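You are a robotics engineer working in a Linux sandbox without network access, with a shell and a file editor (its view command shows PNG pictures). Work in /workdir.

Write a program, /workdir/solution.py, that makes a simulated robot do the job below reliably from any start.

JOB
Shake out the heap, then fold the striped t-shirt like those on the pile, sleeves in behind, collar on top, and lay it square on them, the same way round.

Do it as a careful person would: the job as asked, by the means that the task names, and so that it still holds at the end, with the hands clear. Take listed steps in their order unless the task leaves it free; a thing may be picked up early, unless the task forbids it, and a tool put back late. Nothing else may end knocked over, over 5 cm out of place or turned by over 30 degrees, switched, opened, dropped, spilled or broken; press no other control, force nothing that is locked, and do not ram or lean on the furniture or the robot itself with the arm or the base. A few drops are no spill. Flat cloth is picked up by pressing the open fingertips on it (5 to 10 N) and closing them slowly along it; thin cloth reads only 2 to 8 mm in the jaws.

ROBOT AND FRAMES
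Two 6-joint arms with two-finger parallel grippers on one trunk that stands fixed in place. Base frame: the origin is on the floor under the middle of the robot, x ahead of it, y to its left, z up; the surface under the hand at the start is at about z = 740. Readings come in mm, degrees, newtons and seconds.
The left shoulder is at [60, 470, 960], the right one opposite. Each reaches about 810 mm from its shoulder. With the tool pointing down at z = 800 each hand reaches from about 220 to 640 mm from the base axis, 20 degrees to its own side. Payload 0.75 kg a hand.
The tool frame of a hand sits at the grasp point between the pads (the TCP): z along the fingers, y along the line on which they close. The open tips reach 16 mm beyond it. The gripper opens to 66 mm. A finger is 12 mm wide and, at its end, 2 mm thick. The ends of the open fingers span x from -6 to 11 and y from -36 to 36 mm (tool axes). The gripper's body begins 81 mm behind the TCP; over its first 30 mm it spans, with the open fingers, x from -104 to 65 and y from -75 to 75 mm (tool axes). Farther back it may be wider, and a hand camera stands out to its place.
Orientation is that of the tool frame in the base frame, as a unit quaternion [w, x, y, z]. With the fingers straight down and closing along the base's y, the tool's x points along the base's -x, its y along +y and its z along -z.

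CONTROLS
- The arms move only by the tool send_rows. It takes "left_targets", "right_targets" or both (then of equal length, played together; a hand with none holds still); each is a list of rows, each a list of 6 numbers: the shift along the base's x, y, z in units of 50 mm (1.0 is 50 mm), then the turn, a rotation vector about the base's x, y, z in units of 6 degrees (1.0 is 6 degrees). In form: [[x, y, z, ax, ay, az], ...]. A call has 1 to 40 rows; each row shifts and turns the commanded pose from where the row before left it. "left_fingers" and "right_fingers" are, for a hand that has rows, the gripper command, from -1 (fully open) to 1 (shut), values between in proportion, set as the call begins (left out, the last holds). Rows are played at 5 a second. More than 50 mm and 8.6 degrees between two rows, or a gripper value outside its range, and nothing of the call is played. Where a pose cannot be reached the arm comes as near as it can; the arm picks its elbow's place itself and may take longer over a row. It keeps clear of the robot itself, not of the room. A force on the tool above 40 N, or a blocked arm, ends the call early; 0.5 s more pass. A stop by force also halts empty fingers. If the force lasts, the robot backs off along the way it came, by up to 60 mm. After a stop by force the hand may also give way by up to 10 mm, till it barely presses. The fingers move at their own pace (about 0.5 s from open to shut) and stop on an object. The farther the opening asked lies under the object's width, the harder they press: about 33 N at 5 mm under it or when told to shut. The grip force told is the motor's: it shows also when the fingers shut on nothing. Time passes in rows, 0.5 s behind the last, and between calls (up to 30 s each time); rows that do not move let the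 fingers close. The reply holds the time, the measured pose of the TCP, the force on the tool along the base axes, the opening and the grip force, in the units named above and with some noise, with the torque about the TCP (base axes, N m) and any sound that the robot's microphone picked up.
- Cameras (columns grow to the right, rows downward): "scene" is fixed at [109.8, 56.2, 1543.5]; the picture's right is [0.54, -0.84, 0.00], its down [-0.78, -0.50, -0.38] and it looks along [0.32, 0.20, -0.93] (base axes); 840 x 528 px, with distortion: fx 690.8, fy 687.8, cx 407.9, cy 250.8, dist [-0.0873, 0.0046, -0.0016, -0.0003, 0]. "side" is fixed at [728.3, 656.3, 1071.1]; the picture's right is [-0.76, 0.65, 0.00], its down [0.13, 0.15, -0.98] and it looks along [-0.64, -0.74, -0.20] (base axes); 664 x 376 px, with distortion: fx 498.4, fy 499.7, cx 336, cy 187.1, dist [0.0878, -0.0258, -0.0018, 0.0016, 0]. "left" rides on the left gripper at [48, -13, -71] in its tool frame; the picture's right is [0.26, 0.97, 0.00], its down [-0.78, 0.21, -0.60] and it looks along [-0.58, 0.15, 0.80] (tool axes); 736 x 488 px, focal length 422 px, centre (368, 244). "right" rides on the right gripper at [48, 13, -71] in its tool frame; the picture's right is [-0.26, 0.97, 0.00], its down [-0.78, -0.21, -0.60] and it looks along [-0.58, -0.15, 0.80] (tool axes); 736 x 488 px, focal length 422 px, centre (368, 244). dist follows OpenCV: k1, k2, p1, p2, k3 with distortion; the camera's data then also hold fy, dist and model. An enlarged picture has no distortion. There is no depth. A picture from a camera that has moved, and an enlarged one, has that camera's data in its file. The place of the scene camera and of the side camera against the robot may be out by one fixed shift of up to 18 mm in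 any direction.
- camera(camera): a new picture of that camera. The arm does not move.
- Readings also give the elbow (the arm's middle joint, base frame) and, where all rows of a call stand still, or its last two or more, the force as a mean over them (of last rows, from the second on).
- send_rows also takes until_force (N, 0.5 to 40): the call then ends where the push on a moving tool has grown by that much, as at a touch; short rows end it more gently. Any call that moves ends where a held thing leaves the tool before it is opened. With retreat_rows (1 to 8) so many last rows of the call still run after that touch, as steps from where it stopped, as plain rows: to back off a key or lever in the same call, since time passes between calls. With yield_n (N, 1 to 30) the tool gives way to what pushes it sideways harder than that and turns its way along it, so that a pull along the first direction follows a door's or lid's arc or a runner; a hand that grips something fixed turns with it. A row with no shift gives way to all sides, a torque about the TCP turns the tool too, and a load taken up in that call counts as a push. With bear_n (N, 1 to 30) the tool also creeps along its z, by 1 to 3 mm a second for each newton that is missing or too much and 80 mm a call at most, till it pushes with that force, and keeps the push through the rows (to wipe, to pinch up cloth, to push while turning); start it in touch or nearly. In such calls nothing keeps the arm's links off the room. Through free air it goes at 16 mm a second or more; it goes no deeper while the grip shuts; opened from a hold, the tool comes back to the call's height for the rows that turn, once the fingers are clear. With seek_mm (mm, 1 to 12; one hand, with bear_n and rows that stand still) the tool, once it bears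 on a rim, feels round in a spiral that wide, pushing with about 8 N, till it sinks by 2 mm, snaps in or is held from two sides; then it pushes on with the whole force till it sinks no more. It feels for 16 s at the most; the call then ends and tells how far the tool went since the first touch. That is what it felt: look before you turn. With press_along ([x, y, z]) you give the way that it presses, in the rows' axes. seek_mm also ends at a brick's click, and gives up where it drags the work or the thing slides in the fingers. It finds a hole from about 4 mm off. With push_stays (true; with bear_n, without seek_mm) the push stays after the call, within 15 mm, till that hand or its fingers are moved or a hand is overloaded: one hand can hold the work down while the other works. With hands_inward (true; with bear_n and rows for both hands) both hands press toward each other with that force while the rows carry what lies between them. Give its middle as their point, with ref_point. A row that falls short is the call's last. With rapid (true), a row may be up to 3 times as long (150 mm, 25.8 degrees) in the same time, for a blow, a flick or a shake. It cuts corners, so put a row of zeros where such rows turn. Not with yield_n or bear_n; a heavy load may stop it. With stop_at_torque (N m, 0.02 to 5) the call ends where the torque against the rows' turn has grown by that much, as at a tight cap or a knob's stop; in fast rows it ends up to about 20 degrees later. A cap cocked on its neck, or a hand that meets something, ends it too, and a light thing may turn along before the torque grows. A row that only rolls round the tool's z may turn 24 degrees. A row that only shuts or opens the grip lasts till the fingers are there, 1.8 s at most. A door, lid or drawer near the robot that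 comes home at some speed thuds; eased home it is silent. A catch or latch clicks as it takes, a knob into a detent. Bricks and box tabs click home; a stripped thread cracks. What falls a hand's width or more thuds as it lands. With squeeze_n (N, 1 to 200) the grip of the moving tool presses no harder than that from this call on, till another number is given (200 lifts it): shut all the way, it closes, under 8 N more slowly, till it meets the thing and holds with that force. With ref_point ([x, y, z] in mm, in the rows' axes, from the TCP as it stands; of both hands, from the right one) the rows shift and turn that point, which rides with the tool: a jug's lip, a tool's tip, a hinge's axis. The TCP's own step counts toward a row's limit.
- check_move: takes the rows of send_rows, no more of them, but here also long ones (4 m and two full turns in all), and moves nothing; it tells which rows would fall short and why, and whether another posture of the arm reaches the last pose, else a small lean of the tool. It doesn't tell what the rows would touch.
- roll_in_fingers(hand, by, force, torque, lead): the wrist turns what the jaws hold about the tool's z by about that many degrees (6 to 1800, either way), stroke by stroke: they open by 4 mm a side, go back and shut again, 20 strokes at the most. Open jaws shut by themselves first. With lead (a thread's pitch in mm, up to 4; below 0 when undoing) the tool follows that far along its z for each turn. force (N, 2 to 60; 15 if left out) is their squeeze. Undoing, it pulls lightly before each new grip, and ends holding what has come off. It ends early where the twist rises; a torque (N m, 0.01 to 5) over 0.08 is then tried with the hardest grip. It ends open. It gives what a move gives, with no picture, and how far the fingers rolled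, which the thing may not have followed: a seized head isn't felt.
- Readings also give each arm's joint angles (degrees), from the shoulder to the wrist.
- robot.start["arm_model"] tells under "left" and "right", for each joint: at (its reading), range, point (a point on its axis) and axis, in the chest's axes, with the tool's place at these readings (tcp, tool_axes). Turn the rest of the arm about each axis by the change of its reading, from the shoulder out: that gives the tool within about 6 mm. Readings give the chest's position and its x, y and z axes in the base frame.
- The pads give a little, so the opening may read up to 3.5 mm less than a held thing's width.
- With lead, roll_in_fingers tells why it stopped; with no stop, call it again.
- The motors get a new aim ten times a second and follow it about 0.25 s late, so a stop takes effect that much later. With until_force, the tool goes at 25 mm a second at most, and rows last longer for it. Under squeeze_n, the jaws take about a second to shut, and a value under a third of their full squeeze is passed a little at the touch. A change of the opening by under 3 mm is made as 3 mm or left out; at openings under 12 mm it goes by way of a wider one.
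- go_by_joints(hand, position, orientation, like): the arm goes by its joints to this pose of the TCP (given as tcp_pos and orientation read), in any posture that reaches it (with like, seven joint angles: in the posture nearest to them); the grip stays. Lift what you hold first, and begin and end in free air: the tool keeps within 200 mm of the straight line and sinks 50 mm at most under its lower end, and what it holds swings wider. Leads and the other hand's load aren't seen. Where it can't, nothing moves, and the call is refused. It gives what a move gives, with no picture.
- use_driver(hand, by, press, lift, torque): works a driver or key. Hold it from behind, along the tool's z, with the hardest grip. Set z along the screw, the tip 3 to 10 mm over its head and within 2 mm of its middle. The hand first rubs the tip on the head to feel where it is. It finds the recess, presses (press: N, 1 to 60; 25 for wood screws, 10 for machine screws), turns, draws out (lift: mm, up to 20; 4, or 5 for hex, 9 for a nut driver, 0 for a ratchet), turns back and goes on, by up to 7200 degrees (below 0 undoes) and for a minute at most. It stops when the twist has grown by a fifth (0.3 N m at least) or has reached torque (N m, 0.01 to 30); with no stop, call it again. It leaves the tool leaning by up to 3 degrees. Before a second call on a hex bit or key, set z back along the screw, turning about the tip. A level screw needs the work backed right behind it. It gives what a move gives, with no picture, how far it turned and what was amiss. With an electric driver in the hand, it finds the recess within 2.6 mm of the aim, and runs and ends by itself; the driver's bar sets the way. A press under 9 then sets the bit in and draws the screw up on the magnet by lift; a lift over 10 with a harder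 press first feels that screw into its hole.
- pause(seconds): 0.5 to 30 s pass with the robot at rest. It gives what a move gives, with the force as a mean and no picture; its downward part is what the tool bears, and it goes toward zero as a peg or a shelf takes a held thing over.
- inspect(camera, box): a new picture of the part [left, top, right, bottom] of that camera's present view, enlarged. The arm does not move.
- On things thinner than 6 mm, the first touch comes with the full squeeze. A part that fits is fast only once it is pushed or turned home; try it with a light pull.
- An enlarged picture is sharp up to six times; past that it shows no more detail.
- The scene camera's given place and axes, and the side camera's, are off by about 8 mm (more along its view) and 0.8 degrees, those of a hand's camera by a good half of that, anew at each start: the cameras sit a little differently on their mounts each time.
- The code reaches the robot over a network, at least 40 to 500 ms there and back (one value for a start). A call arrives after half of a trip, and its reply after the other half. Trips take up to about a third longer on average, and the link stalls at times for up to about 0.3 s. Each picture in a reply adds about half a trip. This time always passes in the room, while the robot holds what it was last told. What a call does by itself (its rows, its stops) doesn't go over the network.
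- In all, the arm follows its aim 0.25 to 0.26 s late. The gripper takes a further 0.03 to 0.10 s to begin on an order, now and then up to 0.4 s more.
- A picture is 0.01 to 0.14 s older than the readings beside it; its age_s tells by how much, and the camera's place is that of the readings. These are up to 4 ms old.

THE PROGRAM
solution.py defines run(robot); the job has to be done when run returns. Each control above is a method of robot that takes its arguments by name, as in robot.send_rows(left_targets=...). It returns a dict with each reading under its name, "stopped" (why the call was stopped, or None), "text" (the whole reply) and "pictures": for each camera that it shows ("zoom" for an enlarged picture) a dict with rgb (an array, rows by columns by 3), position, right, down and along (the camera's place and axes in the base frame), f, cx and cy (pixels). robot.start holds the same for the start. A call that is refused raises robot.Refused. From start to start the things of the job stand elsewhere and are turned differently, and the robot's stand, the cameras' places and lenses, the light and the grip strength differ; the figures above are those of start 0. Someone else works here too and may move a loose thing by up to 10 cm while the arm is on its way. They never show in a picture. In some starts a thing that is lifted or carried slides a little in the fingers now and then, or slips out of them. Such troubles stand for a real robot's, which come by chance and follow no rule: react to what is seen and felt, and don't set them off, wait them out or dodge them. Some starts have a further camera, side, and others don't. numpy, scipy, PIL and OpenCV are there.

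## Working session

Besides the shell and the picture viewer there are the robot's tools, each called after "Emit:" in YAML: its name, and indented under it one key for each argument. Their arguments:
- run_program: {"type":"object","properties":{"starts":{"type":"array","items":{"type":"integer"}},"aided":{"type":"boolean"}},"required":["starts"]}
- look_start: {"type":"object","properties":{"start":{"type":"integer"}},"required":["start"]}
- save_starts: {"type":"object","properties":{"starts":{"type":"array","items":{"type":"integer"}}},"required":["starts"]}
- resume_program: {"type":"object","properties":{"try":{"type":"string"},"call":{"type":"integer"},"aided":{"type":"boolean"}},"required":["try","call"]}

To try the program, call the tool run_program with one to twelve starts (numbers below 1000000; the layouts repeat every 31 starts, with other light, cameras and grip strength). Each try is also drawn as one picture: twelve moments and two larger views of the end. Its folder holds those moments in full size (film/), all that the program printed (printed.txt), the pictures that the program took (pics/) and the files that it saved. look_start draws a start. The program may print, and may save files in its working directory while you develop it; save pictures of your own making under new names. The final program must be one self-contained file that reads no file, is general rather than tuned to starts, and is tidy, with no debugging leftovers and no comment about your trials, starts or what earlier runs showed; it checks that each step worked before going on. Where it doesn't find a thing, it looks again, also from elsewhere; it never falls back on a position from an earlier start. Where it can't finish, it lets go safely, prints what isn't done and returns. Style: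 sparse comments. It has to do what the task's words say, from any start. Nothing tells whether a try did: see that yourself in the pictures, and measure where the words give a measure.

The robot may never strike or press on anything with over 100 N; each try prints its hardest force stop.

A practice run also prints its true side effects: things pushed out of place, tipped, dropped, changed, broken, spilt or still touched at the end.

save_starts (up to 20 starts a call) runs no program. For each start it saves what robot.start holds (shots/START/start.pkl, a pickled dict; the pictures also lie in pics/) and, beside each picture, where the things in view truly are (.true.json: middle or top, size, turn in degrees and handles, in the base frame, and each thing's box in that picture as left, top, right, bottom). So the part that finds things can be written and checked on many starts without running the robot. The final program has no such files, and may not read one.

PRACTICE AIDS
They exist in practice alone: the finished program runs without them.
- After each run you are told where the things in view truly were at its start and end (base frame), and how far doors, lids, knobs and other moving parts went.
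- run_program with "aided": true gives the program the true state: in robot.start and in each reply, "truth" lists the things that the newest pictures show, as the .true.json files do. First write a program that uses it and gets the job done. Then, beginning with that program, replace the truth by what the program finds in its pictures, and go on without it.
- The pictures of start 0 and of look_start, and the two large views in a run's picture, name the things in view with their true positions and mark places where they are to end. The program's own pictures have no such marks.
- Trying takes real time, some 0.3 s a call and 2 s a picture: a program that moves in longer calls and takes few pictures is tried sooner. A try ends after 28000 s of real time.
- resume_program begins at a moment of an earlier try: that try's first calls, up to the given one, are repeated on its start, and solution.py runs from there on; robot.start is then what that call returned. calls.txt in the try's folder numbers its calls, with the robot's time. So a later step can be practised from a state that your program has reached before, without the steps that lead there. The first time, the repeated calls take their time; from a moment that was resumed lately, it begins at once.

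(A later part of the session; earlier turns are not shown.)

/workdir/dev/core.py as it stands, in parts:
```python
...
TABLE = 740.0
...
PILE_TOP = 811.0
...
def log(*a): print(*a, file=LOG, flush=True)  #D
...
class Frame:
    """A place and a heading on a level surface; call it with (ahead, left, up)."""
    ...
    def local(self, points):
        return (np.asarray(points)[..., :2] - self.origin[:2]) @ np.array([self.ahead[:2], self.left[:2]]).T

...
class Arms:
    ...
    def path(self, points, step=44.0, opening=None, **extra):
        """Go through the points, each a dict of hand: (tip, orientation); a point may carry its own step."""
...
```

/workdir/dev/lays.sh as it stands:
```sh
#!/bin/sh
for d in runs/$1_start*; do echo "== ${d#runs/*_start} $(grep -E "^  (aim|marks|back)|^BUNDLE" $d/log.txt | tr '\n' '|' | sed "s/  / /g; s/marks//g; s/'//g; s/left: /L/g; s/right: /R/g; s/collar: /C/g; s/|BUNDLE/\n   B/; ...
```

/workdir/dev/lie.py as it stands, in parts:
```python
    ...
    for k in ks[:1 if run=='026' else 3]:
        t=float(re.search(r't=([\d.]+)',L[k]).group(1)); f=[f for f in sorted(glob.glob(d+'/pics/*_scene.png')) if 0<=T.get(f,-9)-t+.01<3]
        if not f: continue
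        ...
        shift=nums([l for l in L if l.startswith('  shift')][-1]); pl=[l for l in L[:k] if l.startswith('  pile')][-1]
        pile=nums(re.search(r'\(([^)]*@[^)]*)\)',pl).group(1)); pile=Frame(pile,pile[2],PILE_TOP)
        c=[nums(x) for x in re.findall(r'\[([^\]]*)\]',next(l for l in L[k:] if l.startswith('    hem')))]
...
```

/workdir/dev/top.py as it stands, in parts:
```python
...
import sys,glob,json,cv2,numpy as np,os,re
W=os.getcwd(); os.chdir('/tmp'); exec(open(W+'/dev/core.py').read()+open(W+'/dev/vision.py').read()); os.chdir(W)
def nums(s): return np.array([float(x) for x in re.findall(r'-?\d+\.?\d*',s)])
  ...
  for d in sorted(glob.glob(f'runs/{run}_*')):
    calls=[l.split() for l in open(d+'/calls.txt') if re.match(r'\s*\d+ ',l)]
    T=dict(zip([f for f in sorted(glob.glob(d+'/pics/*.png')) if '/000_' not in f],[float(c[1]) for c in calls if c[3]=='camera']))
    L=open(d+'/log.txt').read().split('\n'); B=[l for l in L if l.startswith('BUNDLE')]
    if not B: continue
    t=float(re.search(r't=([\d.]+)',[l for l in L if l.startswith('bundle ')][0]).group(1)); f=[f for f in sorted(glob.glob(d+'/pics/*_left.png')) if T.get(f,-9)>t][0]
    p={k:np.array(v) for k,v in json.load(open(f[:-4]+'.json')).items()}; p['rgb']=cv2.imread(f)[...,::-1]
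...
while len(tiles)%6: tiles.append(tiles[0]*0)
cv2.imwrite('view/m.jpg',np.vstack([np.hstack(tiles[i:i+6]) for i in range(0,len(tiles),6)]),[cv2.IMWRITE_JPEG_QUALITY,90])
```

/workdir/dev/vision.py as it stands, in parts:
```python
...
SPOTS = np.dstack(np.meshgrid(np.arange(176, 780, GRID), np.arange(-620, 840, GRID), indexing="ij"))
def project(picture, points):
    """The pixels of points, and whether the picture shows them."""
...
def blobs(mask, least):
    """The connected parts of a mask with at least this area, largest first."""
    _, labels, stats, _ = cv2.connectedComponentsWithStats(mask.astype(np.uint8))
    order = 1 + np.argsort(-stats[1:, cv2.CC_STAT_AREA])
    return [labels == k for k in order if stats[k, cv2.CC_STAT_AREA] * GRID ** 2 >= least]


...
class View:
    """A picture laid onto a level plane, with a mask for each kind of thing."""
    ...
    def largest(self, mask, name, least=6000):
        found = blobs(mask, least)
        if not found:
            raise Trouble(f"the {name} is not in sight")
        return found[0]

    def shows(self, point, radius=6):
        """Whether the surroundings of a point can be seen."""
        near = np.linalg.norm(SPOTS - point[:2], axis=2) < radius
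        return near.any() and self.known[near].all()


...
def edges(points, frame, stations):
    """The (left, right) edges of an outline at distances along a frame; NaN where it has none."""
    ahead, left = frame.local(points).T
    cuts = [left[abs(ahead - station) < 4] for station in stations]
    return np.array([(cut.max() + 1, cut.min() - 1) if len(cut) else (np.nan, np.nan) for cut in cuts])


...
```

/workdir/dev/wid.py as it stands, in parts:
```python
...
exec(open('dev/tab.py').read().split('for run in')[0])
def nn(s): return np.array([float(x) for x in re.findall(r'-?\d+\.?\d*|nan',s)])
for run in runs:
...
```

```bash
cd /workdir; cat > dev/lib.py <<'E'
import sys,glob,json,cv2,numpy as np,os,re
W=os.getcwd(); os.chdir('/tmp'); exec(open(W+'/dev/core.py').read()+open(W+'/dev/vision.py').read()); os.chdir(W)
def nums(s): return np.array([float(x) for x in re.findall(r'-?\d+\.?\d*|nan',s)])
def load(f):
    p={k:np.array(v) for k,v in json.load(open(f[:-4]+'.json')).items()}; p['rgb']=cv2.imread(f)[...,::-1]; return p
class Run:
    def __init__(s,d):
        s.d=d; s.name=d[5:].replace('_start',' '); s.L=open(d+'/log.txt').read().split('\n')
        calls=[l.split() for l in open(d+'/calls.txt') if re.match(r'\s*\d+ ',l)]
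        s.T=dict(zip([f for f in sorted(glob.glob(d+'/pics/*.png')) if '/000_' not in f],[float(c[1]) for c in calls if c[3]=='camera']))
    def idx(s,tag): return [i for i,l in enumerate(s.L) if l.startswith(tag+' ')]
    def t(s,k): return float(re.search(r't=([\d.]+)',s.L[k]).group(1))
    def after(s,k,cam='scene'): return next((f for f,t in s.T.items() if f.endswith(cam+'.png') and t>=s.t(k)-.01),None)
    def last(s,k,pre): return next((l for l in s.L[k::-1] if l.startswith(pre)),None)
    def next(s,k,pre): return next((l for l in s.L[k:] if l.startswith(pre)),None)
def frame(l,z=TABLE): n=nums(re.search(r'\(([^)]*@[^)]*)\)',l).group(1)); return Frame(n,n[2],z)
def runs(spec): return [Run(d) for r in spec.split(',') for d in sorted(glob.glob(f'runs/{r}_*')) if os.path.exists(d+'/log.txt')]
def rectify(p,fr,z,ah,le,step,shift=(0,0)):
    A,B=np.meshgrid(np.arange(ah[1],ah[0],-step),np.arange(le[1],le[0],-step),indexing='ij'); X=fr.origin+A[...,None]*fr.ahead+B[...,None]*fr.left; X[...,2]=z
    g=(((X[...,1]+620)/2).astype('f4'),((X[...,0]-176)/2).astype('f4')); X[...,:2]-=shift
    u,w,_=project(p,X); im=cv2.remap(np.ascontiguousarray(p['rgb'][...,::-1]),u.astype('f4'),w.astype('f4'),cv2.INTER_LINEAR)
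    return np.clip(im*(215/max(1,np.percentile(im,97))),0,255).astype('u1'),g
def sheet(tiles,per,f='view/m.jpg'):
    while len(tiles)%per: tiles.append(tiles[0]*0)
    cv2.imwrite(f,np.vstack([np.hstack(tiles[i:i+per]) for i in range(0,len(tiles),per)]),[cv2.IMWRITE_JPEG_QUALITY,90])
def label(im,s,y=12): cv2.putText(im,s,(2,y),0,0.42,(0,0,0),3); cv2.putText(im,s,(2,y),0,0.42,(255,255,255),1)
E
cat > dev/col.py <<'E'
exec(open('dev/lib.py').read())
tiles=[]
for r in runs(sys.argv[1]):
    if not r.idx('bundle'): continue
    shift=nums(r.last(len(r.L)-1,'  shift')); k2=r.idx('second')[-1]; fr=frame(r.last(k2,'  outline')); out=[]; ims=[]
    for k in [k2]+r.idx('half')[-2:]:
        f=[f for f,t in r.T.items() if f.endswith('scene.png') and t<=r.t(k)+1.0][-1] if 0 else r.after(k)
        p=load(f); v=View(p,746,shift); m=v.largest(v.shirt,'s'); nv=blobs(v.navy&m,300)
        c=fr.local(SPOTS[nv[0]]) if nv else None
        cl=np.percentile(c[:,1],[98,2]) if nv else np.array([np.nan]*2)
        e=edges(SPOTS[m],fr,[-45,-90,-135,-226,-380]); out.append((cl,e))
        ims.append(rectify(p,fr,746,(-200,20),(-130,130) if k!=k2 else (-240,240),2,shift)[0])
    k=r.idx('bundle')[0]; pile=frame(r.last(k,'  pile'),PILE_TOP); p=load(r.after(k)); v=View(p,829,shift)
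    try:
        m=v.largest(v.shirt,'s'); nv=blobs(v.navy&m,300); c=np.percentile(pile.local(SPOTS[nv[0]])[:,1],[98,2]); e=edges(SPOTS[m],pile,[70,25,-20,-80])
    except Exception: c=np.array([np.nan]*2); e=np.zeros((4,2))*np.nan
    ims.append(rectify(p,pile,829,(-135,140),(-135,135),2.5,shift)[0])
    print(r.name,'flat c',out[0][0],'| half c',out[1][0],'L',out[1][1][:,0],'| strip c',out[2][0],'L',out[2][1][:,0],'R',out[2][1][:,1],'off %.0f'%(out[2][0].mean()-out[2][1][:2].mean()),'| B off %.0f w'%(c.mean()-e[:2].mean()),e@(1,-1))
    im=np.hstack(ims); label(im,r.name); tiles.append(im)
sheet(tiles,3)
E
python3 dev/col.py 029,030
```

```text
029 152 flat c [ 52. -58.] | half c [ 54. -44.] L [ 95. 100.  94.  93.  88.] | strip c [ 59. -52.] L [ 99. 102.  96.  97.  90.] R [-89. -88. -86. -83. -82.] off -2 | B off -3 w [213. 208. 194. 180.]
029 153 flat c [ 37. -38.] | half c [ 39. -39.] L [-39.  89.  86.  89.  87.] | strip c [ 26. -47.] L [-39.  83.  82.  81.  77.] R [-67. -83. -90. -83. -89.] off 16 | B off -5 w [189. 189. 186. 171.]
029 154 flat c [ 51. -55.] | half c [ 55. -52.] L [87. 92. 85. 82. 89.] | strip c [ 55. -53.] L [91. 90. 81. 92. 91.] R [-79. -80. -77. -76. -75.] off -4 | B off 13 w [168. 178. 176. 162.]
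029 155 flat c [ 48. -68.] | half c [ 56. -52.] L [102.  98.  95.  96.  92.] | strip c [ 46. -57.] L [93. 94. 91. 92. 88.] R [-94. -86. -86. -80. -86.] off -7 | B off -2 w [199. 193. 183. 178.]
029 156 flat c [ 47. -57.] | half c [ 49. -59.] L [82. 99. 93. 92. 82.] | strip c [ 43. -57.] L [82. 93. 89. 90. 82.] R [-75. -75. -67. -48. -70.] off -13 | B off 10 w [ 86. 128. 158. 154.]
029 158 flat c [  6. -48.] | half c [  4. -42.] L [ -5.  61.  99. 103.  98.] | strip c [ -2. -53.] L [-5. 63. 91. 97. 94.] R [-71. -75. -75. -73. -86.] off -5 | B off 3 w [ 60. 130. 186. 174.]
029 166 flat c [ 39. -73.] | half c [ 39. -57.] L [96. 95. 91. 90. 85.] | strip c [ 44. -53.] L [98. 97. 93. 94. 87.] R [-92. -93. -81. -80. -73.] off -7 | B off -3 w [209. 203. 188. 168.]
029 176 flat c [nan nan] | half c [nan nan] L [ nan -82.  58.  92.  89.] | strip c [nan nan] L [nan nan 58. 92. 89.] R [ nan  nan -74. -78. -84.] off nan | B off -12 w [195. 188. 185. 172.]
029 177 flat c [ -3. -42.] | half c [  4. -38.] L [-37.  97.  96.  94.  84.] | strip c [ 19. -48.] L [-37.  95.  94.  98.  92.] R [-93. -96. -96. -95. -85.] off 18 | B off -3 w [203. 199. 195. 195.]
030 178 flat c [ 42. -70.] | half c [ 41. -66.] L [ 81.  84.  78.  80. 100.] | strip c [ 45. -59.] L [ 79.  86.  84.  92. 102.] R [-79. -71. -81. -74. -92.] off -10 | B off 23 w [187. 209. 201. 183.]
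030 181 flat c [ 52. -56.] | half c [ 58. -56.] L [96. 95. 81. 79. 74.] | strip c [ 50. -53.] L [92. 93. 81. 77. 71.] R [-104. -100.  -93.  -89.  -78.] off 3 | B off 20 w [192. 188. 178. 166.]
030 182 flat c [nan nan] | half c [nan nan] L [nan 92. 89. 86. 76.] | strip c [ 30. -18.] L [ nan 100.  99. 100.  84.] R [ nan -80. -75. -68. -80.] off nan | B off -4 w [208. 201. 185. 175.]
030 183 flat c [nan nan] | half c [nan nan] L [-137.   -8.   77.   82.   81.] | strip c [nan nan] L [ nan -12.  77.  78.  79.] R [ nan -78. -78. -78. -79.] off nan | B off -4 w [162. 180. 168. 166.]
030 184 flat c [nan nan] | half c [nan nan] L [-90.  92.  89.  92.  93.] | strip c [nan nan] L [nan 78. 77. 82. 87.] R [ nan -84. -87. -88. -89.] off nan | B off -12 w [193. 188. 177. 167.]
030 185 flat c [ 54. -58.] | half c [ 51. -62.] L [77. 92. 82. 66. 81.] | strip c [ 57. -60.] L [83. 96. 90. 68. 85.] R [-87. -85. -80. -76. -90.] off -3 | B off 19 w [180. 195. 196. 164.]
030 187 flat c [ 46. -65.] | half c [ 48. -61.] L [96. 98. 98. 98. 87.] | strip c [ 34. -58.] L [88. 90. 90. 92. 95.] R [-84. -80. -76. -80. -75.] off -16 | B off -9 w [176. 182. 188. 178.]
030 189 flat c [ 45. -63.] | half c [ 52. -59.] L [ 82.  92.  93.  97. 102.] | strip c [ 33. -47.] L [72. 76. 81. 87. 90.] R [-66. -76. -83. -87. -80.] off -8 | B off -21 w [175. 183. 182. 184.]
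030 193 flat c [ 42. -68.] | half c [ 47. -61.] L [99. 92. 90. 88. 84.] | strip c [ 47. -66.] L [97. 90. 88. 87. 80.] R [-86. -76. -77. -72. -81.] off -16 | B off -18 w [189. 183. 177. 116.]
030 197 flat c [nan nan] | half c [nan nan] L [nan 82. 76. 85. 66.] | strip c [nan nan] L [nan 88. 86. 93. 88.] R [ nan  19. -87. -68. -91.] off nan | B off 29 w [202. 200. 190. 164.]
030 198 flat c [ 52. -58.] | half c [ 56. -54.] L [ 93.  96. 100. 103.  90.] | strip c [ 56. -54.] L [ 93.  94. 100. 109. 100.] R [-85. -88. -70. -71. -94.] off -2 | B off 21 w [174. 196. 204. 200.]
```

View /workdir/view/m.jpg

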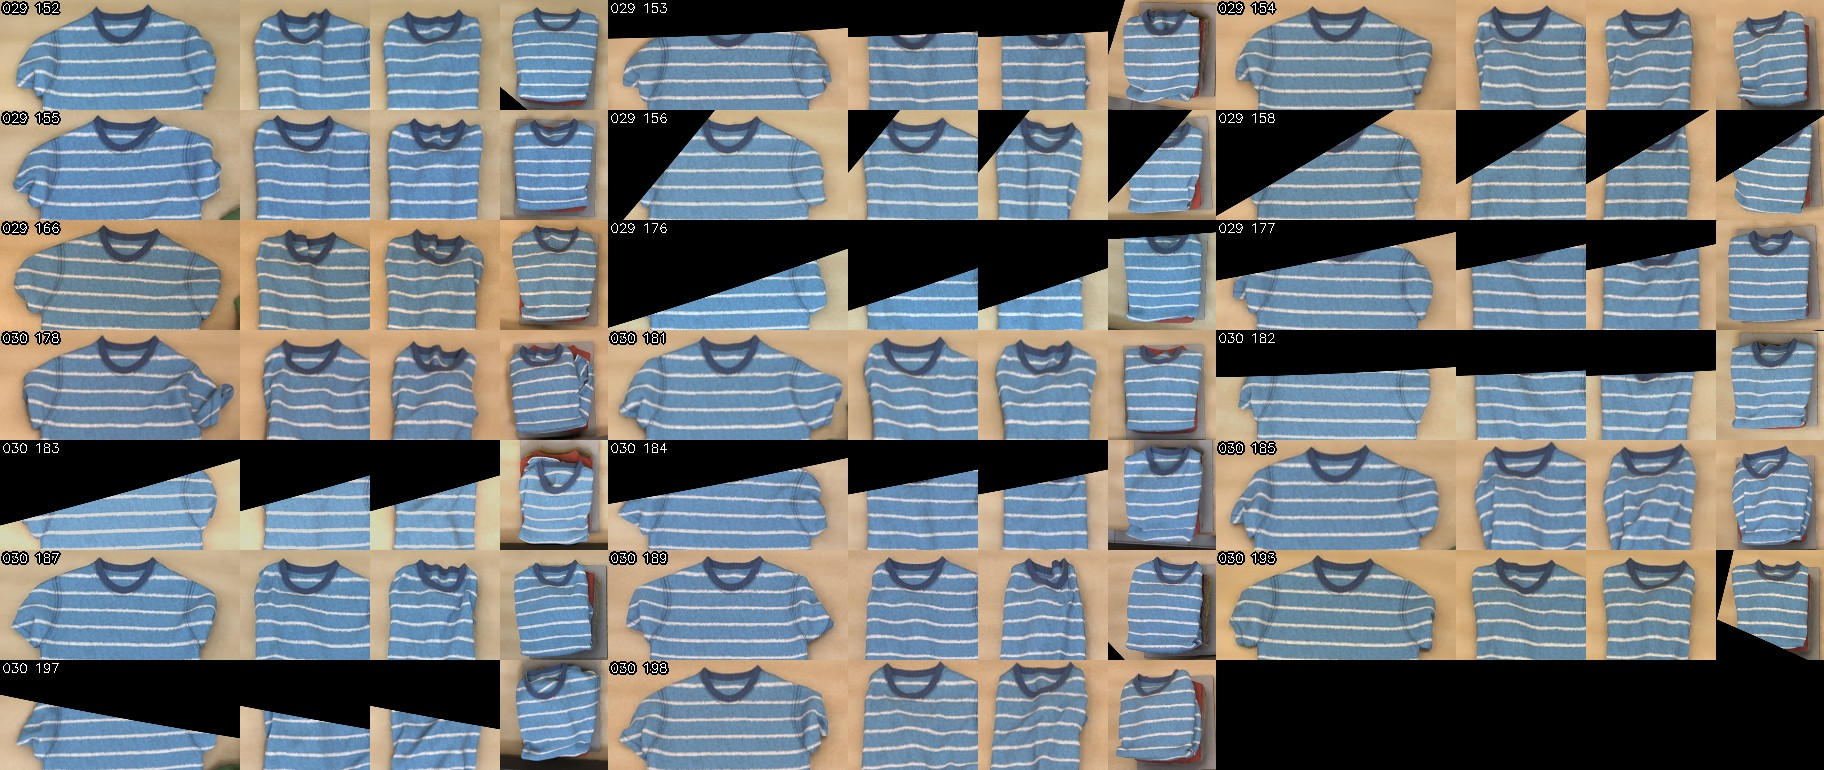

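```bash
cd /workdir; cat > dev/line.py <<'E'
exec(open('dev/lib.py').read())
res=[]
for r in runs(sys.argv[1]):
    if not r.idx('second'): continue
    k=r.idx('second')[-1]; sh=r.last(k,'  shift'); shift=nums(sh) if sh else np.zeros(2)
    fs=[f for f,t in r.T.items() if f.endswith('scene.png') and abs(t-r.t(k))<2]
    if not fs: continue
    p=load(fs[0]); view=View(p,746,shift); m=view.largest(view.shirt,'s'); points=SPOTS[m]
    hem,end=np.percentile(points[:,0],[1.5,99.9])+(-6,2)
    nv=blobs(view.navy&m,600)
    if not nv: continue
    c=SPOTS[nv[0]]; cl=np.percentile(c[:,1],[98,2])
    if not all(view.shows(np.array([end+8,y])) for y in cl) or end-hem<400: continue
    stations=np.arange(hem+30,end-25,8); sides=edges(points,Frame((0,0),0),stations)
    seen=np.array([[view.shows(np.array([x,y])) for y in both+(12,-12)] for x,both in zip(stations,sides)])
    mid=np.nanmean(np.where(seen,sides-(159,-159),np.nan),axis=1); out=[]
    for lo,hi in ((30,400),(30,230),(30,200),(60,215),(90,215)):
        u=(stations>=hem+lo)&(stations<hem+hi)&np.isfinite(mid); line=np.polyfit(stations[u],mid[u],1)
        out.append(cl.mean()-np.polyval(line,end-15))
        if hi==400: a=np.degrees(np.arctan(line[0]))
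    u=(stations>=hem+30)&(stations<hem+215)&np.isfinite(mid); line=np.polyfit(stations[u],mid[u],1)
    out+= [cl.mean()-np.polyval(line,hem+215), cl.mean()-np.polyval(line,hem+300)]
    res.append(out); print(r.name,np.array(out),'ang %.1f'%a,'w %.0f'%(cl[0]-cl[1]))
res=np.array(res); np.set_printoptions(precision=1); print(res.mean(0),res.std(0))
E
python3 dev/line.py 024,026,027,029,030 2>&1 | grep -v Warn | tail -45; diff <(grep -v '#D' dev/task_029.py | sed -n '/def fold_side/,/def lies_square/p') <(grep -v '#D' dev/task.py | sed -n '/def fold_side/,/def lies_square/p') | head -120
```

```text
024 124 [ -8.  -6.  -5.  -6.  -6. -11.  -9.] ang -1.2 w 110
024 125 [-7. -4. -5. -3. -1. -4. -4.] ang 0.7 w 112
024 128 [ -3.  -1.  -2.  -0.  -1. -15.  -9.] ang -3.3 w 112
024 131 [-0. -3. -3. -2. -2.  3.  1.] ang 1.1 w 108
024 136 [25.  5.  5.  6.  4. 17. 12.] ang -0.4 w 112
024 138 [13. 11. 11. 12. 12. -6.  2.] ang -5.3 w 108
024 139 [-39. -14. -15. -11. -11. -21. -18.] ang 2.6 w 110
024 150 [  0. -12. -13. -10. -11.  -5.  -8.] ang -0.1 w 112
024 18 [-6. -0. -2.  3.  4. -9. -5.] ang -1.1 w 110
024 34 [ -7.  -2.  -3.  -2.  -2. -10.  -7.] ang -1.2 w 110
026 104 [ -7. -10. -11.  -9.  -7. -15. -13.] ang -2.2 w 111
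026 125 [-5. -7. -8. -6. -5. -8. -8.] ang -0.7 w 110
026 135 [-4. -9. -9. -8. -5. -9. -9.] ang -0.9 w 110
026 136 [ 7. -2. -2. -3. -4. 14.  7.] ang 2.6 w 112
026 138 [-14.  -4.  -4.  -3.  -4. -24. -15.] ang -4.1 w 108
026 139 [-32. -24. -26. -25. -24. -34. -30.] ang -0.8 w 114
026 150 [-23. -13. -13. -12. -13. -26. -20.] ang -1.9 w 112
026 23 [-34. -20. -21. -20. -19. -30. -25.] ang 0.0 w 110
026 29 [ 5. -2. -3. -2. -2. -0. -1.] ang -1.0 w 110
026 34 [-7. 14. 17.  8.  2. -8.  2.] ang -2.4 w 108
027 125 [-11. -10. -10.  -8.  -7.  -9. -10.] ang 0.4 w 110
027 136 [ 9. -0.  0. -4. -4. 12.  7.] ang 1.5 w 114
027 138 [-11.   1.   2.   3.   1. -14.  -7.] ang -2.3 w 108
027 139 [-43. -26. -26. -23. -23. -34. -31.] ang 0.9 w 114
027 143 [-23.  -7.  -6.  -6.  -7.  -4.  -5.] ang 3.7 w 105
027 150 [-1. -6. -7. -4. -3. -9. -8.] ang -1.8 w 112
027 23 [-23.  -9. -10.  -9.  -8. -16. -13.] ang 0.7 w 108
027 34 [ -2.   5.   7.  -0.  -4. -13.  -5.] ang -3.6 w 108
027 47 [ -8.  -3.  -3.  -2.  -2. -12.  -8.] ang -1.7 w 110
027 61 [ 7. -2. -2. -0. -1. -0. -1.] ang -1.1 w 108
029 152 [-3.  7.  7.  7.  7. -1.  3.] ang -0.5 w 110
029 154 [-2. -1. -1. -2. -2.  2.  1.] ang 1.1 w 106
029 155 [-10. -11. -11. -12. -11. -17. -14.] ang -2.0 w 116
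029 166 [-18. -20. -26. -16. -14. -12. -16.] ang 2.1 w 112
030 178 [-13. -12. -13. -12. -11. -23. -18.] ang -2.5 w 112
030 181 [  1.  -9. -11.  -9.  -7. -11. -10.] ang -2.3 w 108
030 185 [ -0.  -0.  -0.   0.   1. -10.  -6.] ang -2.6 w 112
030 187 [-11.  -9.  -8. -10.  -9.   0.  -4.] ang 2.7 w 110
030 189 [-9. -3. -1. -7. -7. -8. -5.] ang -0.2 w 108
030 193 [-12.  -5.  -4.  -4.  -3.  -3.  -4.] ang 1.8 w 110
030 198 [-3. -6. -6. -5. -5. -4. -5.] ang -0.4 w 110
[-8.1 -5.6 -5.8 -5.3 -5.2 -9.4 -7.7] [13.2  8.3  9.1  7.6  7.1 11.2  9.1]
4c4
<         spots = {hand: shirt(min(-41, 602 - shirt.origin[0]), 82 * side),
---
>         spots = {hand: shirt(min(-41, 602 - shirt.origin[0]), 78 * side),
28c28
<             raise Trouble("the shirt is not folded to a straight strip")
---
>             raise Mess("the shirt is not folded to a straight strip")
34c34
<         goal = Frame((345, points[points[:, 0] < 490, 1].max() + 126), 4)
---
>         beside = points[points[:, 0] < 490, 1].max() + 126
36,37c36
<             self.find_pile()
<             travel, turn, drift = self.way_to(goal)
---
>             travel, turn, drift = self.way_to(Frame((np.clip(self.find_pile().origin[0], 330, 340), beside), 0))
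60c59
<         while hem > -20 and np.linalg.norm(at(hem, 206, 280)["right"][0] - shoulder("right")) > 800:
---
>         while hem > -45 and np.linalg.norm(at(hem, 206, 234)["right"][0] - shoulder("right")) > 797:
62c61
<         arms.path([at(hem, 206, 280), at(hem, 206, 234)], step=35)
---
>         arms.path([at(hem, 188, 280), at(hem, 206, 234)], step=35)
84c83,85
<         middle, play = (left + right) / 2, max(0.0, left - right) / 2
---
>         middle, play = (left + right) / 2, max(0.0, (left - right) / 2 - 6)
>         if len(known) < 2:  # one mark alone may only mean a narrow or a wide shirt
>             middle -= np.clip(middle, -10, 10)
96,97c97,98
<         aims = np.array([10.0, 0.0])
<         for slack in (6, 7, 9, np.inf):
---
>         aims = np.zeros(2)
>         for slack in (10, 11, 15, np.inf):
100c101
<             if max(*abs(off), abs(off[0] - off[1]) / 1.5) < slack:
---
>             if abs(off).max() < slack:
102,104c103,104
<             aims = np.clip(aims - off, -35, 35)
<             self.arms.path([self.hang_over(self.pile, *spot) for spot in ((-53, 55, 54, -95, 36), (20, 130), (100, 260))],
<                            step=35)
---
>             aims = np.clip(aims - 0.8 * off, -30, 30)
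>             self.arms.path([self.hang_over(self.pile, -53, 55, 54, -95, 36), self.hang_over(self.pile, 20, 130)], step=35)
108,154c108
<     def bundle(self, tag):
<         view = self.look(PILE_TOP + 18)
<         mask = view.largest(view.shirt, "folded shirt")
<         points, top = SPOTS[mask], fit_top(view, mask)
<         local = self.pile.local(points)
<         low, high = local.min(axis=0) - 1, local.max(axis=0) + 1
<         return top
< 
<     def check_bundle(self):
<         self.bundle('bundle')
<         return True
< 
<     def put_pile_back(self):
<         """Push the pile to where it stood, as seen from the same place as then."""
<         home = self.pile_home
<         for _ in range(3):
<             self.move_pile(home, (15, 10))
<             reckoned, seen = self.pile, self.see_pile(self.home_post)
<             if seen and np.linalg.norm(seen.origin - reckoned.origin) < 70:
<                 self.pile = Frame((seen.origin + reckoned.origin) / 2, reckoned.angle, PILE_TOP)
<             else:
<                 self.find_pile()
<             if np.linalg.norm(home.origin - self.pile.origin) < 30:
<                 self.arms.move(PARK)
<                 return
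<         raise Trouble("the pile's board does not go where it is pushed")
< 
< 
< def run(robot):
<     job = Job(robot)
<     try:
<         job.attempt(job.make_room)
<         job.attempt(job.shake_out)
<         job.attempt(job.spread)
<         for hand in HANDS:
<             job.attempt(job.fold_side, hand)
<         job.attempt(job.fetch_pile, tries=4)
<         job.attempt(job.stack, tries=2)
<         if not job.attempt(job.check_bundle, tries=1):
<             print("Not done: the shirt is on the pile, but not square with its edges.")
<     except Trouble as trouble:
<         print(f"Not done: the shirt is not folded on the pile, as {trouble}.")
<     try:
<         if job.pile_home:
<             job.attempt(job.put_pile_back)
<     except Trouble as trouble:
<         print(f"Not done: the pile is not back in its place, as {trouble}.")
---
>     def lies_square(self):
```

```bash
cd /workdir; dev/lays.sh 029; cat dev/lays.sh; cat dev/fake2.py | head -120
```

```text
== 151  back (401,432 @28.1) reckoned (389,421 @27.7) seen (389,421 @27.7)|
== 152  aim 1 0|  {L11, R-10, C-6} end 121| aim 1 6|  {L11, R-14, C-5} end 121
   B (338,240 @7.6) fit [-4. -4.] -8 x -115.0 120.0 y -110.0 106.0 fill 0.83| back (318,418 @26.2) reckoned (318,418 @26.2) seen (317,409 @26.2)|
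== 153  aim 10 0|  {L2, R12, C1} end 110| aim 3 -7|  {L2, R4, C-5} end 116
   B (355,214 @10.1) fit [2. 1.] 1 x -114.0 115.0 y -94.0 97.0 fill 0.88| back (401,300 @3.6) reckoned (396,300 @3.6) seen (375,293 @3.6)|
== 154  aim 10 0|  {L-5, R10, C13} end 110
   B (342,227 @-0.1) fit [-15. -11.] 14 x -123.0 111.0 y -92.0 90.0 fill 0.85| back (298,513 @-6.7) reckoned (298,513 @-6.7) seen (345,498 @-6.7)|
== 155  aim 1 0|  {L21, R7, C11} end 114| aim -7 -11|  {L1, R-15, C-14} end 112| aim -6 2|  {L5, R-3, C1} end 115
   B (344,246 @3.3) fit [4. 3.] 3 x -111.0 116.0 y -99.0 101.0 fill 0.85| back (396,528 @4.2) reckoned (396,528 @4.2) seen (389,545 @4.2)|
== 156  aim 10 0|  {R10} end 110| aim -0 -10|  {R-5} end 108
   B (344,224 @0.4) fit [ 1. -8.] 3 x -114.0 111.0 y -100.0 86.0 fill 0.66| back (306,310 @-21.2) reckoned (306,310 @-21.2) seen (292,301 @-21.2)|
== 158  aim 1 0|  {R25} end 80| aim -15 -25|  {R9} end 90| aim -24 -34|  {R-7} end 101
   B (395,229 @-2.5) fit [ 1. -2.] -6 x -118.0 104.0 y -105.0 91.0 fill 0.64| back (397,323 @-15.8) reckoned (397,323 @-15.8) seen (395,304 @-15.8)|
== 159  back (385,511 @-17.3) reckoned (385,511 @-17.3) seen (385,511 @-17.2)|
== 162  back (384,272 @-1.7) reckoned (371,285 @2.4) seen (371,285 @2.4)|
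== 166  aim 10 0|  {L12, R6, C-2} end 118| aim -2 -6|  {L8, R-12, C-11} end 121| aim -8 5|  {L11, R-11, C-5} end 122
   B (332,224 @8.7) fit [ 4. -6.] -6 x -114.0 125.0 y -108.0 105.0 fill 0.81| back (322,601 @-7.3) reckoned (322,601 @-7.3) seen (294,594 @-7.3)|
== 176  aim -2 0|  {L3, R-7, C-11} end 105| aim -2 7|  {L2, R-4, C-12} end 104
   B (360,222 @11.2) fit [ 9. -3.] 4 x -108.0 106.0 y -99.0 96.0 fill 0.87| back (388,472 @-32.5) reckoned (388,472 @-32.5) seen (376,476 @-32.5)|
== 177  aim 10 0|  {L20, R3, C3} end 106| aim -9 -3|  {L10, R-4, C0} end 112
   B (350,223 @4.3) fit [1. 7.] 1 x -113.0 114.0 y -100.0 104.0 fill 0.89| back (335,430 @24.4) reckoned (335,430 @24.4) seen (325,441 @24.4)|
#!/bin/sh
for d in runs/$1_start*; do echo "== ${d#runs/*_start} $(grep -E "^  (aim|marks|back)|^BUNDLE" $d/log.txt | tr '\n' '|' | sed "s/  / /g; s/marks//g; s/'//g; s/left: /L/g; s/right: /R/g; s/collar: /C/g; s/|BUNDLE/\n   B/; s/back ([^)]*) off//g")"; done
"""Kinematic dry run of the real task code with synthetic masks: reach, joint limits, gaps, push planning."""
import pickle, json, sys, glob, numpy as np, importlib.util, os, cv2
from scipy.spatial.transform import Rotation as Rot
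os.chdir('/tmp')
spec=importlib.util.spec_from_file_location('sol','/workdir/solution.py'); sol=importlib.util.module_from_spec(spec); spec.loader.exec_module(sol)
F=sol.Frame; qm=lambda q:Rot.from_quat([q[1],q[2],q[3],q[0]]).as_matrix()
O=np.array([(65,15),(20,75),(-20,75),(-104,10),(-104,-10),(-20,-75),(20,-75),(65,-15)],float)
O=np.concatenate([O+(np.roll(O,-1,0)-O)*f for f in (0,1/3,2/3)])
BOX=np.array([[x,y,z] for z in (-81,-111) for x,y in O]+[[0,0,z] for z in (16,-30,-160,-200)])
def rolls(h,tip,R):
    w=tip-R[:,2]*215.7-sol.shoulder(h); out,d=np.hypot(*w[:2]),min(605,np.linalg.norm(w))
    t=np.arctan2(out,w[2])-np.arccos(np.clip((305.9**2+d*d-300**2)/(2*305.9*d),-1,1)); r=sol.unit([w[0],w[1],0])
    f=sol.unit(w-305.9*(np.sin(t)*r+np.cos(t)*sol.UP)); n=np.cross(sol.UP,r); a=sol.unit(np.cross(f,R[:,2]))
    ang=lambda u,v,ax:np.degrees(np.arctan2(np.cross(u,v)@ax,u@v))
    return ang(n,a,f),ang(a,R[:,1],R[:,2]),np.degrees(np.arccos(f@R[:,2]))
def poly(pts):
    m=np.zeros(sol.SPOTS.shape[:2],'u1'); p=np.array(pts)[:,:2]; cv2.fillPoly(m,[np.stack([(p[:,1]+620)/2,(p[:,0]-176)/2],1).round().astype('i4')],1); return m>0
rect=lambda f,a,b:[f(a*i,b*j) for i,j in((1,1),(1,-1),(-1,-1),(-1,1))]
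class W: pass
class FV(sol.View):
    def __init__(s,pic,z,shift=0):
        s.shirt=poly(W.shirt if W.shirt is not None else rect(W.pile,112,98)); s.red=poly(rect(W.pile,114,94))&~s.shirt; s.green=poly([(406,W.tip),(300,W.tip-150),(520,W.tip-150)])
        s.inside=s.known=np.ones_like(s.red); s.light=s.red*0.; s.navy=poly(rect(F(W.pile(85),W.pile.angle),20,50))
sol.View=FV
class R:
    class Refused(Exception): pass
    def __init__(s,n):
        s.start=pickle.load(open(f'/workdir/shots/{n}/start.pkl','rb')); T={}
        for k in (n,n+31):
            for f in glob.glob(f'/workdir/shots/{k}/pics/*.true.json'):
                for t in json.load(open(f))['things']: T[t['name']]=t
        p=T.get('t-shirt board',dict(centre=[380,430],yaw=-90)); W.pile=W.home=F(p['centre'],p['yaw']+90); W.tip=max(c[1] for c in T['green shorts']['corners']) if 'green shorts' in T else -285
        s.start['truth']=list(T.values()); h=T['striped t-shirt']; c=np.array(h['centre']); A,B=[np.array(q)+sol.unit(q-c)*12 for q in h['own_corners'][2:]]; n_=np.cross(sol.UP,sol.unit(B-A))
        W.shirt=[A,c+n_*85,B,c-n_*85]; s.st=dict(s.start); s.n=0; s.msgs=[]; s.pushes=0; s.rel=0; s.prev={}
    def camera(s,camera): return dict(pictures={camera:None})
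    def go_by_joints(s,**k): return s.st
    def send_rows(s,**k):
        st=dict(s.st); s.n+=1
        P={h:(np.array(st[h+'_tcp_pos']),qm(st[h+'_orientation'])) for h in sol.HANDS}
        n=max(len(k.get(h+'_targets',[])) for h in sol.HANDS); assert n<=40
        bad={}
        def note(key,val,lim,*info):
            if val<lim and (key not in bad or val<bad[key][0]): bad[key]=(round(val),*info)
        for i in range(n):
            for h in sol.HANDS:
                rows=k.get(h+'_targets')
                if not rows: continue
                r=np.array(rows[i]); lim=3 if k.get('rapid') else 1; p,Rm=P[h]
                assert np.linalg.norm(r[:3])<=lim+1e-6 and np.linalg.norm(r[3:])*6<=8.6*lim,r
                p=p+r[:3]*50; Rm=Rot.from_rotvec(r[3:]*6,degrees=True).as_matrix()@Rm; P[h]=p,Rm; tip=p+Rm[:,2]*16; at=(h[0],*[int(v) for v in tip],'lean',round(np.degrees(np.arccos(min(1,-Rm[2,2])))))
                note('margin',sol.margin(h,tip,Rm),8,*at); note('plate',sol.base_gap(tip,Rm),-1,*at); B=p+BOX[:48]@Rm.T; note('low',B[:,2].min(),756,*at)
                j5,j7,j6=rolls(h,tip,Rm); note('j7',175-abs(j7),6,*at); note('j5',120-abs(j5),0,*at); note('j6',j6,8,*at)
                if s.pushes==0 or not W.pushing:
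                    L=abs(W.pile.local(B))-(115,95); note('pile',np.maximum(L.max(1),B[:,2]-811).min(),4,*at)
            A,B=[p+BOX@Rm.T for p,Rm in P.values()]; note('gap',np.linalg.norm(A[:,None]-B,axis=2).min(),26)
        if bad: s.msgs.append((s.n,[f.function for f in __import__('inspect').stack()[2:7] if f.function not in('path','move','run','<module>')],bad))
        for h,(p,Rm) in P.items():
            q=Rot.from_matrix(Rm).as_quat(); st[h+'_tcp_pos']=list(p); st[h+'_orientation']=[q[3],*q[:3]]
            if h+'_fingers' in k: st[h+'_gripper_width']=max(4,(1-k[h+'_fingers'])*33)
        st['t']+=n*0.2+0.6; s.st=st; return st
W.pushing=False
pb=sol.Job.push_board
def clear(job,P0,a):
    if W.shirt is None or a[0]<0: return
    d=np.linalg.norm(sol.SPOTS[poly(W.shirt)][:,None]-np.array([P0(x,-160)[:2] for x in(-110,-50,0,50,110)]),axis=2).min()
    if d<25: job.robot.msgs.append(('near shirt',round(d)))
def push(self,*a,**k):
    self.note_home(); self.robot.pushes+=1; W.pushing=True; P0=self.pile; pb(self,*a,**k); a=(a[0],*np.clip((a[1]*2.9,a[2]*4.3),-abs(a[0]),abs(a[0]))/(2.9,4.3)); clear(self,P0,a); W.pushing=False
    e=np.random.randn(3)*(7,3,3); f=F(F(P0.origin,P0.angle+a[1]/2)(a[2]+e[0]+W.pile.origin[0]-P0.origin[0],a[0]+e[1]),P0.angle+a[1]+e[2]); W.pile=f; self.robot.track.append(W.pile)
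sol.Job.push_board=push
rl=sol.Job.release
def release(self,hands,opening):
    y=np.mean([self.arms.aim[h][0][1] for h in hands]); who=sys._getframe(1).f_code.co_name
    if who=='reroll': pass
    elif len(hands)==1: d=sys._getframe(1).f_locals['pull']; k=int(np.argmin([p[1] for p in W.shirt])); W.shirt=[p+d*(1 if i==k else .2) for i,p in enumerate(W.shirt)]
    elif who=='shake_out': W.shirt=[(250,y+155),(250,y-155),(480,y-160),(530,y-225),(530,y+225),(480,y+160)]
    elif who=='spread': W.y=y; W.sides={1:161,-1:161}; W.shirt=[(210,y+161),(210,y-161),(633,y-161),(633,y+161)]
    elif who=='fold_side': W.sides[1 if y>W.y else -1]=87; W.shirt=[(210,W.y+W.sides[1]),(210,W.y-W.sides[-1]),(633,W.y-W.sides[-1]),(633,W.y+W.sides[1])]
    elif who in('stack','s1','lay_on_pile'): W.shirt=None
    rl(self,hands,opening)
sol.Job.release=release
sol.Job.see_halves=lambda self:np.array([-9.,9.])*W.sg
W.sg=int(os.environ.get('SG',1))
def wrapf(name,after):
    f=getattr(sol,name)
    def g(job,*a): f(job,*a); after(*a)
    setattr(sol,name,g)
def setp(x,y): W.shirt=rect(F((x,y),0),112,90)
if hasattr(sol,'peel'):
    wrapf('peel',lambda h,far,end,kind:setp(end+100,W.y)); wrapf('carry',lambda t,*a:setp(*t.origin[:2]))
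if hasattr(sol,'s2'):
    wrapf('s2',lambda *a:setp(375,0)); wrapf('tuck',lambda *a:setp(360,0)); wrapf('carry',lambda G,s,t:setp(*t.origin[:2]))
    sn=sol.snap
    def snap(job,tag):
        if tag=='far': W.shirt=rect(F((520,0),0),170,90)
        sn(job,tag)
    sol.snap=snap
for n in (map(int,sys.argv[1:]) if sys.argv[1:] else range(31)):
    r=R(n); r.track=[]; sol.run(r); print(n,'calls',r.n,'t',round(r.st['t']),W.home,r.track)
    for m in r.msgs: print('    ',*m)
```

```bash
cd /workdir; for s in 181 183; do echo == $s; sed -n '/^strip/,/^BUNDLE/p' runs/030_start$s/log.txt | cut -c1-230; done; head -8 runs/030_start181/log.txt | cut -c1-330
```

```text
== 181
strip t=158.2 real=1352 l:[ 331.  560. 1076.] e[ 1. -0. -4.] F[-8. -4. -6.] w22.4 r:[ 331. -562. 1070.] e[  1.  -2. -10.] F[ 1. -1. -7.] w21.9
  pile None (366,582 @16.0) None
  pile [ 366.  582. 1091.] (365,585 @16.4) None
  push (366,582 @16.0) travel -53 turn -16 drift 0 offset 70 -> (373,530 @0.0)
pushed t=174.8 real=1370 l:[443. 641. 742.] e[-0.  3. -4.] F[-0.  2.  5.] w66.0 r:[ 331. -562. 1074.] e[ 1. -2. -6.] F[ 4. -2. -1.] w21.9
  pile None (367,539 @3.3) None
  push (367,539 @3.3) travel -328 turn -3 drift -36 offset 20 -> (340,210 @-0.0)
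pushed t=193.2 real=1392 l:[340. 322. 744.] e[-4.  4. -2.] F[-7.  5.  5.] w66.0 r:[ 331. -561. 1075.] e[ 1. -1. -5.] F[ 3. -1.  0.] w21.9
  pile None (323,220 @1.0) None
  outline (644,-3 @-1.8) hem 214.0 last 612.0 [76. 77. 82. 91. 99.] [-74. -77. -86. -86. -99.]
  grips {'left': (array([420.,  58., 740.]), (88.18278701247198, -5)), 'right': (array([416., -50., 740.]), (-91.81721298752802, -28))}
press t=206.0 real=1419 l:[423.  57. 745.] e[ 3. -1. 12.] F[-11.  11.  19.] w61.5 r:[418. -51. 739.] e[ 1. -1.  6.] F[-3. -4. 12.] w61.9
shut t=211.6 real=1557 l:[426.  55. 744.] e[ 7. -3. 11.] F[-1.  2. 16.] w7.7 r:[418. -49. 739.] e[1. 1. 6.] F[-1. -2. 11.] w7.3
up t=214.6 real=1666 l:[ 471.   48. 1042.] e[  1.  -2. -33.] F[-0. -3. -8.] w7.1 r:[ 468.  -43. 1044.] e[  2.   3. -31.] F[ 1.  2. -8.] w7.0
over t=217.0 real=1714 l:[ 435.  268. 1043.] e[-3. -2. -2.] F[ 1. -2.  4.] w7.1 r:[ 433.  175. 1033.] e[ -6.   2. -12.] F[-18. -21.  -4.] w7.0
  aim 0 0
placed t=220.3 real=1847 l:[231. 275. 831.] e[-0. -0. -5.] F[ 8. -6. -7.] w7.1 r:[233. 158. 832.] e[ -0.  -4. -13.] F[ 1.  6. -1.] w6.8
  marks {'left': -4, 'right': -5} end 97
  off [-4. -4.]
bundle t=227.9 real=1962 l:[ 329.  557. 1076.] e[-1. -3. -4.] F[-8. -3. -6.] w26.2 r:[ 328. -558. 1077.] e[-2.  2. -3.] F[-10.   4.  -8.] w25.8
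BUNDLE (323,220 @1.0) size [204. 185.] bare [0. 0.] [ 6. -0.] collar 63 11 fill 0.82
== 183
strip t=105.3 real=1036 l:[ 328.  560. 1083.] e[-2.  0.  3.] F[-9. -3. -8.] w22.0 r:[ 333. -558. 1079.] e[ 3.  2. -1.] F[  2.   1. -10.] w21.8
  pile None (344,422 @29.8) None
  pile [ 344.  422. 1091.] (352,425 @30.3) None
  push (344,422 @29.8) travel -192 turn -30 drift -45 offset 74 -> (350,225 @0.0)
pushed t=122.1 real=1060 l:[406. 332. 749.] e[1. 3. 3.] F[-11.   7.   9.] w65.8 r:[ 333. -558. 1083.] e[3. 2. 3.] F[ 4. -2. -2.] w21.8
  pile None (337,236 @0.2) None
  outline (647,-7 @-4.1) hem 224.0 last 526.0 [74. 75. 75. 75. nan] [-82. -84. -83. -83.  nan]
  grips {'left': (array([425.,  63., 740.]), (85.90639941466844, -5)), 'right': (array([418., -44., 740.]), (-94.09360058533156, -28))}
press t=134.0 real=1084 l:[427.  60. 743.] e[ 2. -3. 10.] F[ 2. -2. 15.] w61.2 r:[418. -43. 746.] e[ 0.  1. 13.] F[4. 3. 7.] w61.8
shut t=139.5 real=1155 l:[430.  60. 743.] e[ 5. -3. 10.] F[ 4. -2. 18.] w3.8 r:[419. -43. 745.] e[ 1.  1. 12.] F[4. 2. 8.] w6.7
!! t=141.1 real=1177 l:[430.  59. 744.] e[ 5. -4. 11.] F[0. 1. 1.] w65.5 r:[419. -43. 745.] e[ 1.  1. 12.] F[3. 2. 8.] w6.7
    ["left hand out of reach, approached as far as the arm can: row 1 (row 1: the arm can't take that pose from this posture; short by 0.0 mm and 3.0 degrees)"]
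TROUBLE stack a move was cut short (out of reach)
  outline (663,-11 @-5.3) hem 240.0 last 526.0 [77. 79. 78. 25. nan] [-90. -90. -83. -97.  nan]
  grips {'left': (array([443.,  63., 740.]), (84.70112869870323, -5)), 'right': (array([433., -44., 740.]), (-95.29887130129677, -28))}
press t=159.7 real=1244 l:[448.  61. 744.] e[ 5. -3. 11.] F[ 0.  1. 14.] w62.1 r:[436. -40. 745.] e[ 3.  4. 12.] F[-4. -5. 18.] w61.5
shut t=162.3 real=1280 l:[449.  61. 744.] e[ 7. -3. 11.] F[-8.  9. 14.] w4.9 r:[439. -40. 746.] e[ 6.  5. 13.] F[-5. -5. 15.] w7.8
press t=165.0 real=1314 l:[447.  59. 743.] e[ 4. -4. 14.] F[-5.  4. 18.] w65.5 r:[439. -40. 745.] e[ 6.  5. 12.] F[-2. -4. 15.] w7.8
shut t=167.8 real=1355 l:[450.  58. 743.] e[ 7. -5. 14.] F[-3.  4. 15.] w4.1 r:[439. -40. 745.] e[ 6.  5. 12.] F[-2. -4. 16.] w7.8
up t=170.5 real=1392 l:[ 494.   52. 1038.] e[  2.  -1. -37.] F[ 1. -2. -6.] w4.1 r:[ 487.  -40. 1037.] e[  3.   3. -38.] F[-2.  0. -9.] w7.0
over t=173.1 real=1425 l:[ 450.  283. 1043.] e[-2. -1. -2.] F[-1. -1.  5.] w4.1 r:[ 450.  191. 1031.] e[ -3.   2. -14.] F[-20. -25.  -4.] w6.7
  aim 0 0
placed t=176.5 real=1489 l:[245. 294. 830.] e[-1.  1. -5.] F[11. -4. -7.] w4.1 r:[246. 175. 827.] e[ -1.  -4. -20.] F[ 0.  0. -1.] w7.0
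  marks {'left': -15, 'right': -3, 'collar': -10} end 93
  off [-9. -9.]
bundle t=183.9 real=1610 l:[ 328.  558. 1075.] e[-2. -2. -5.] F[-9. -4. -8.] w26.1 r:[ 328. -557. 1076.] e[-2.  3. -4.] F[-10.   4. -10.] w25.8
BUNDLE (337,236 @0.2) size [210. 190.] bare [0. 0.] [-0. -0.] collar 58 -3 fill 0.82
!! t=4.2 real=5 l:[ 333.  560. 1077.] e[ 3.  0. -3.] F[3. 2. 5.] w66.0 r:[ 416. -107. 1077.] e[ 86. 453.  -3.] F[-6. -9. -8.] w66.0
    ['stopped in row 14 (right hand): the arm was blocked; the commanded pose is now the measured one']
TROUBLE make_room a move was cut short (stopped in row 14 (right hand): the arm was blocked; the commanded pose is now the measured one)
!! t=7.0 real=10 l:[ 333.  560. 1076.] e[ 0. -0. -0.] F[-1. -0. -1.] w45.1 r:[ 416. -107. 1077.] e[ 0.  0. -0.] F[-6. -6. -6.] w45.1
    ['right hand out of reach, approached as far as the arm can: row 1 (row 1: joint 3, 5 at its end (1 is at the shoulder); short by 1.0 mm and 4.0 degrees)']
!! t=9.5 real=13 l:[ 332.  561. 1076.] e[ 2.  1. -4.] F[5. 2. 3.] w45.1 r:[ 416. -107. 1077.] e[ 86. 453.  -3.] F[-5. -4. -4.] w45.1
    ['right hand out of reach, approached as far as the arm can: row 1 (row 1: joint 3, 5 at its end (1 is at the shoulder); short by 42.0 mm and 0.0 degrees)']
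  pile None (378,582 @16.1) None
```

```bash
cd /workdir; SC=0.6 python3 dev/show2.py 030 181,183,182,197 strip,placed,bundle,bundle:side 2
```

```text
(no output)
```

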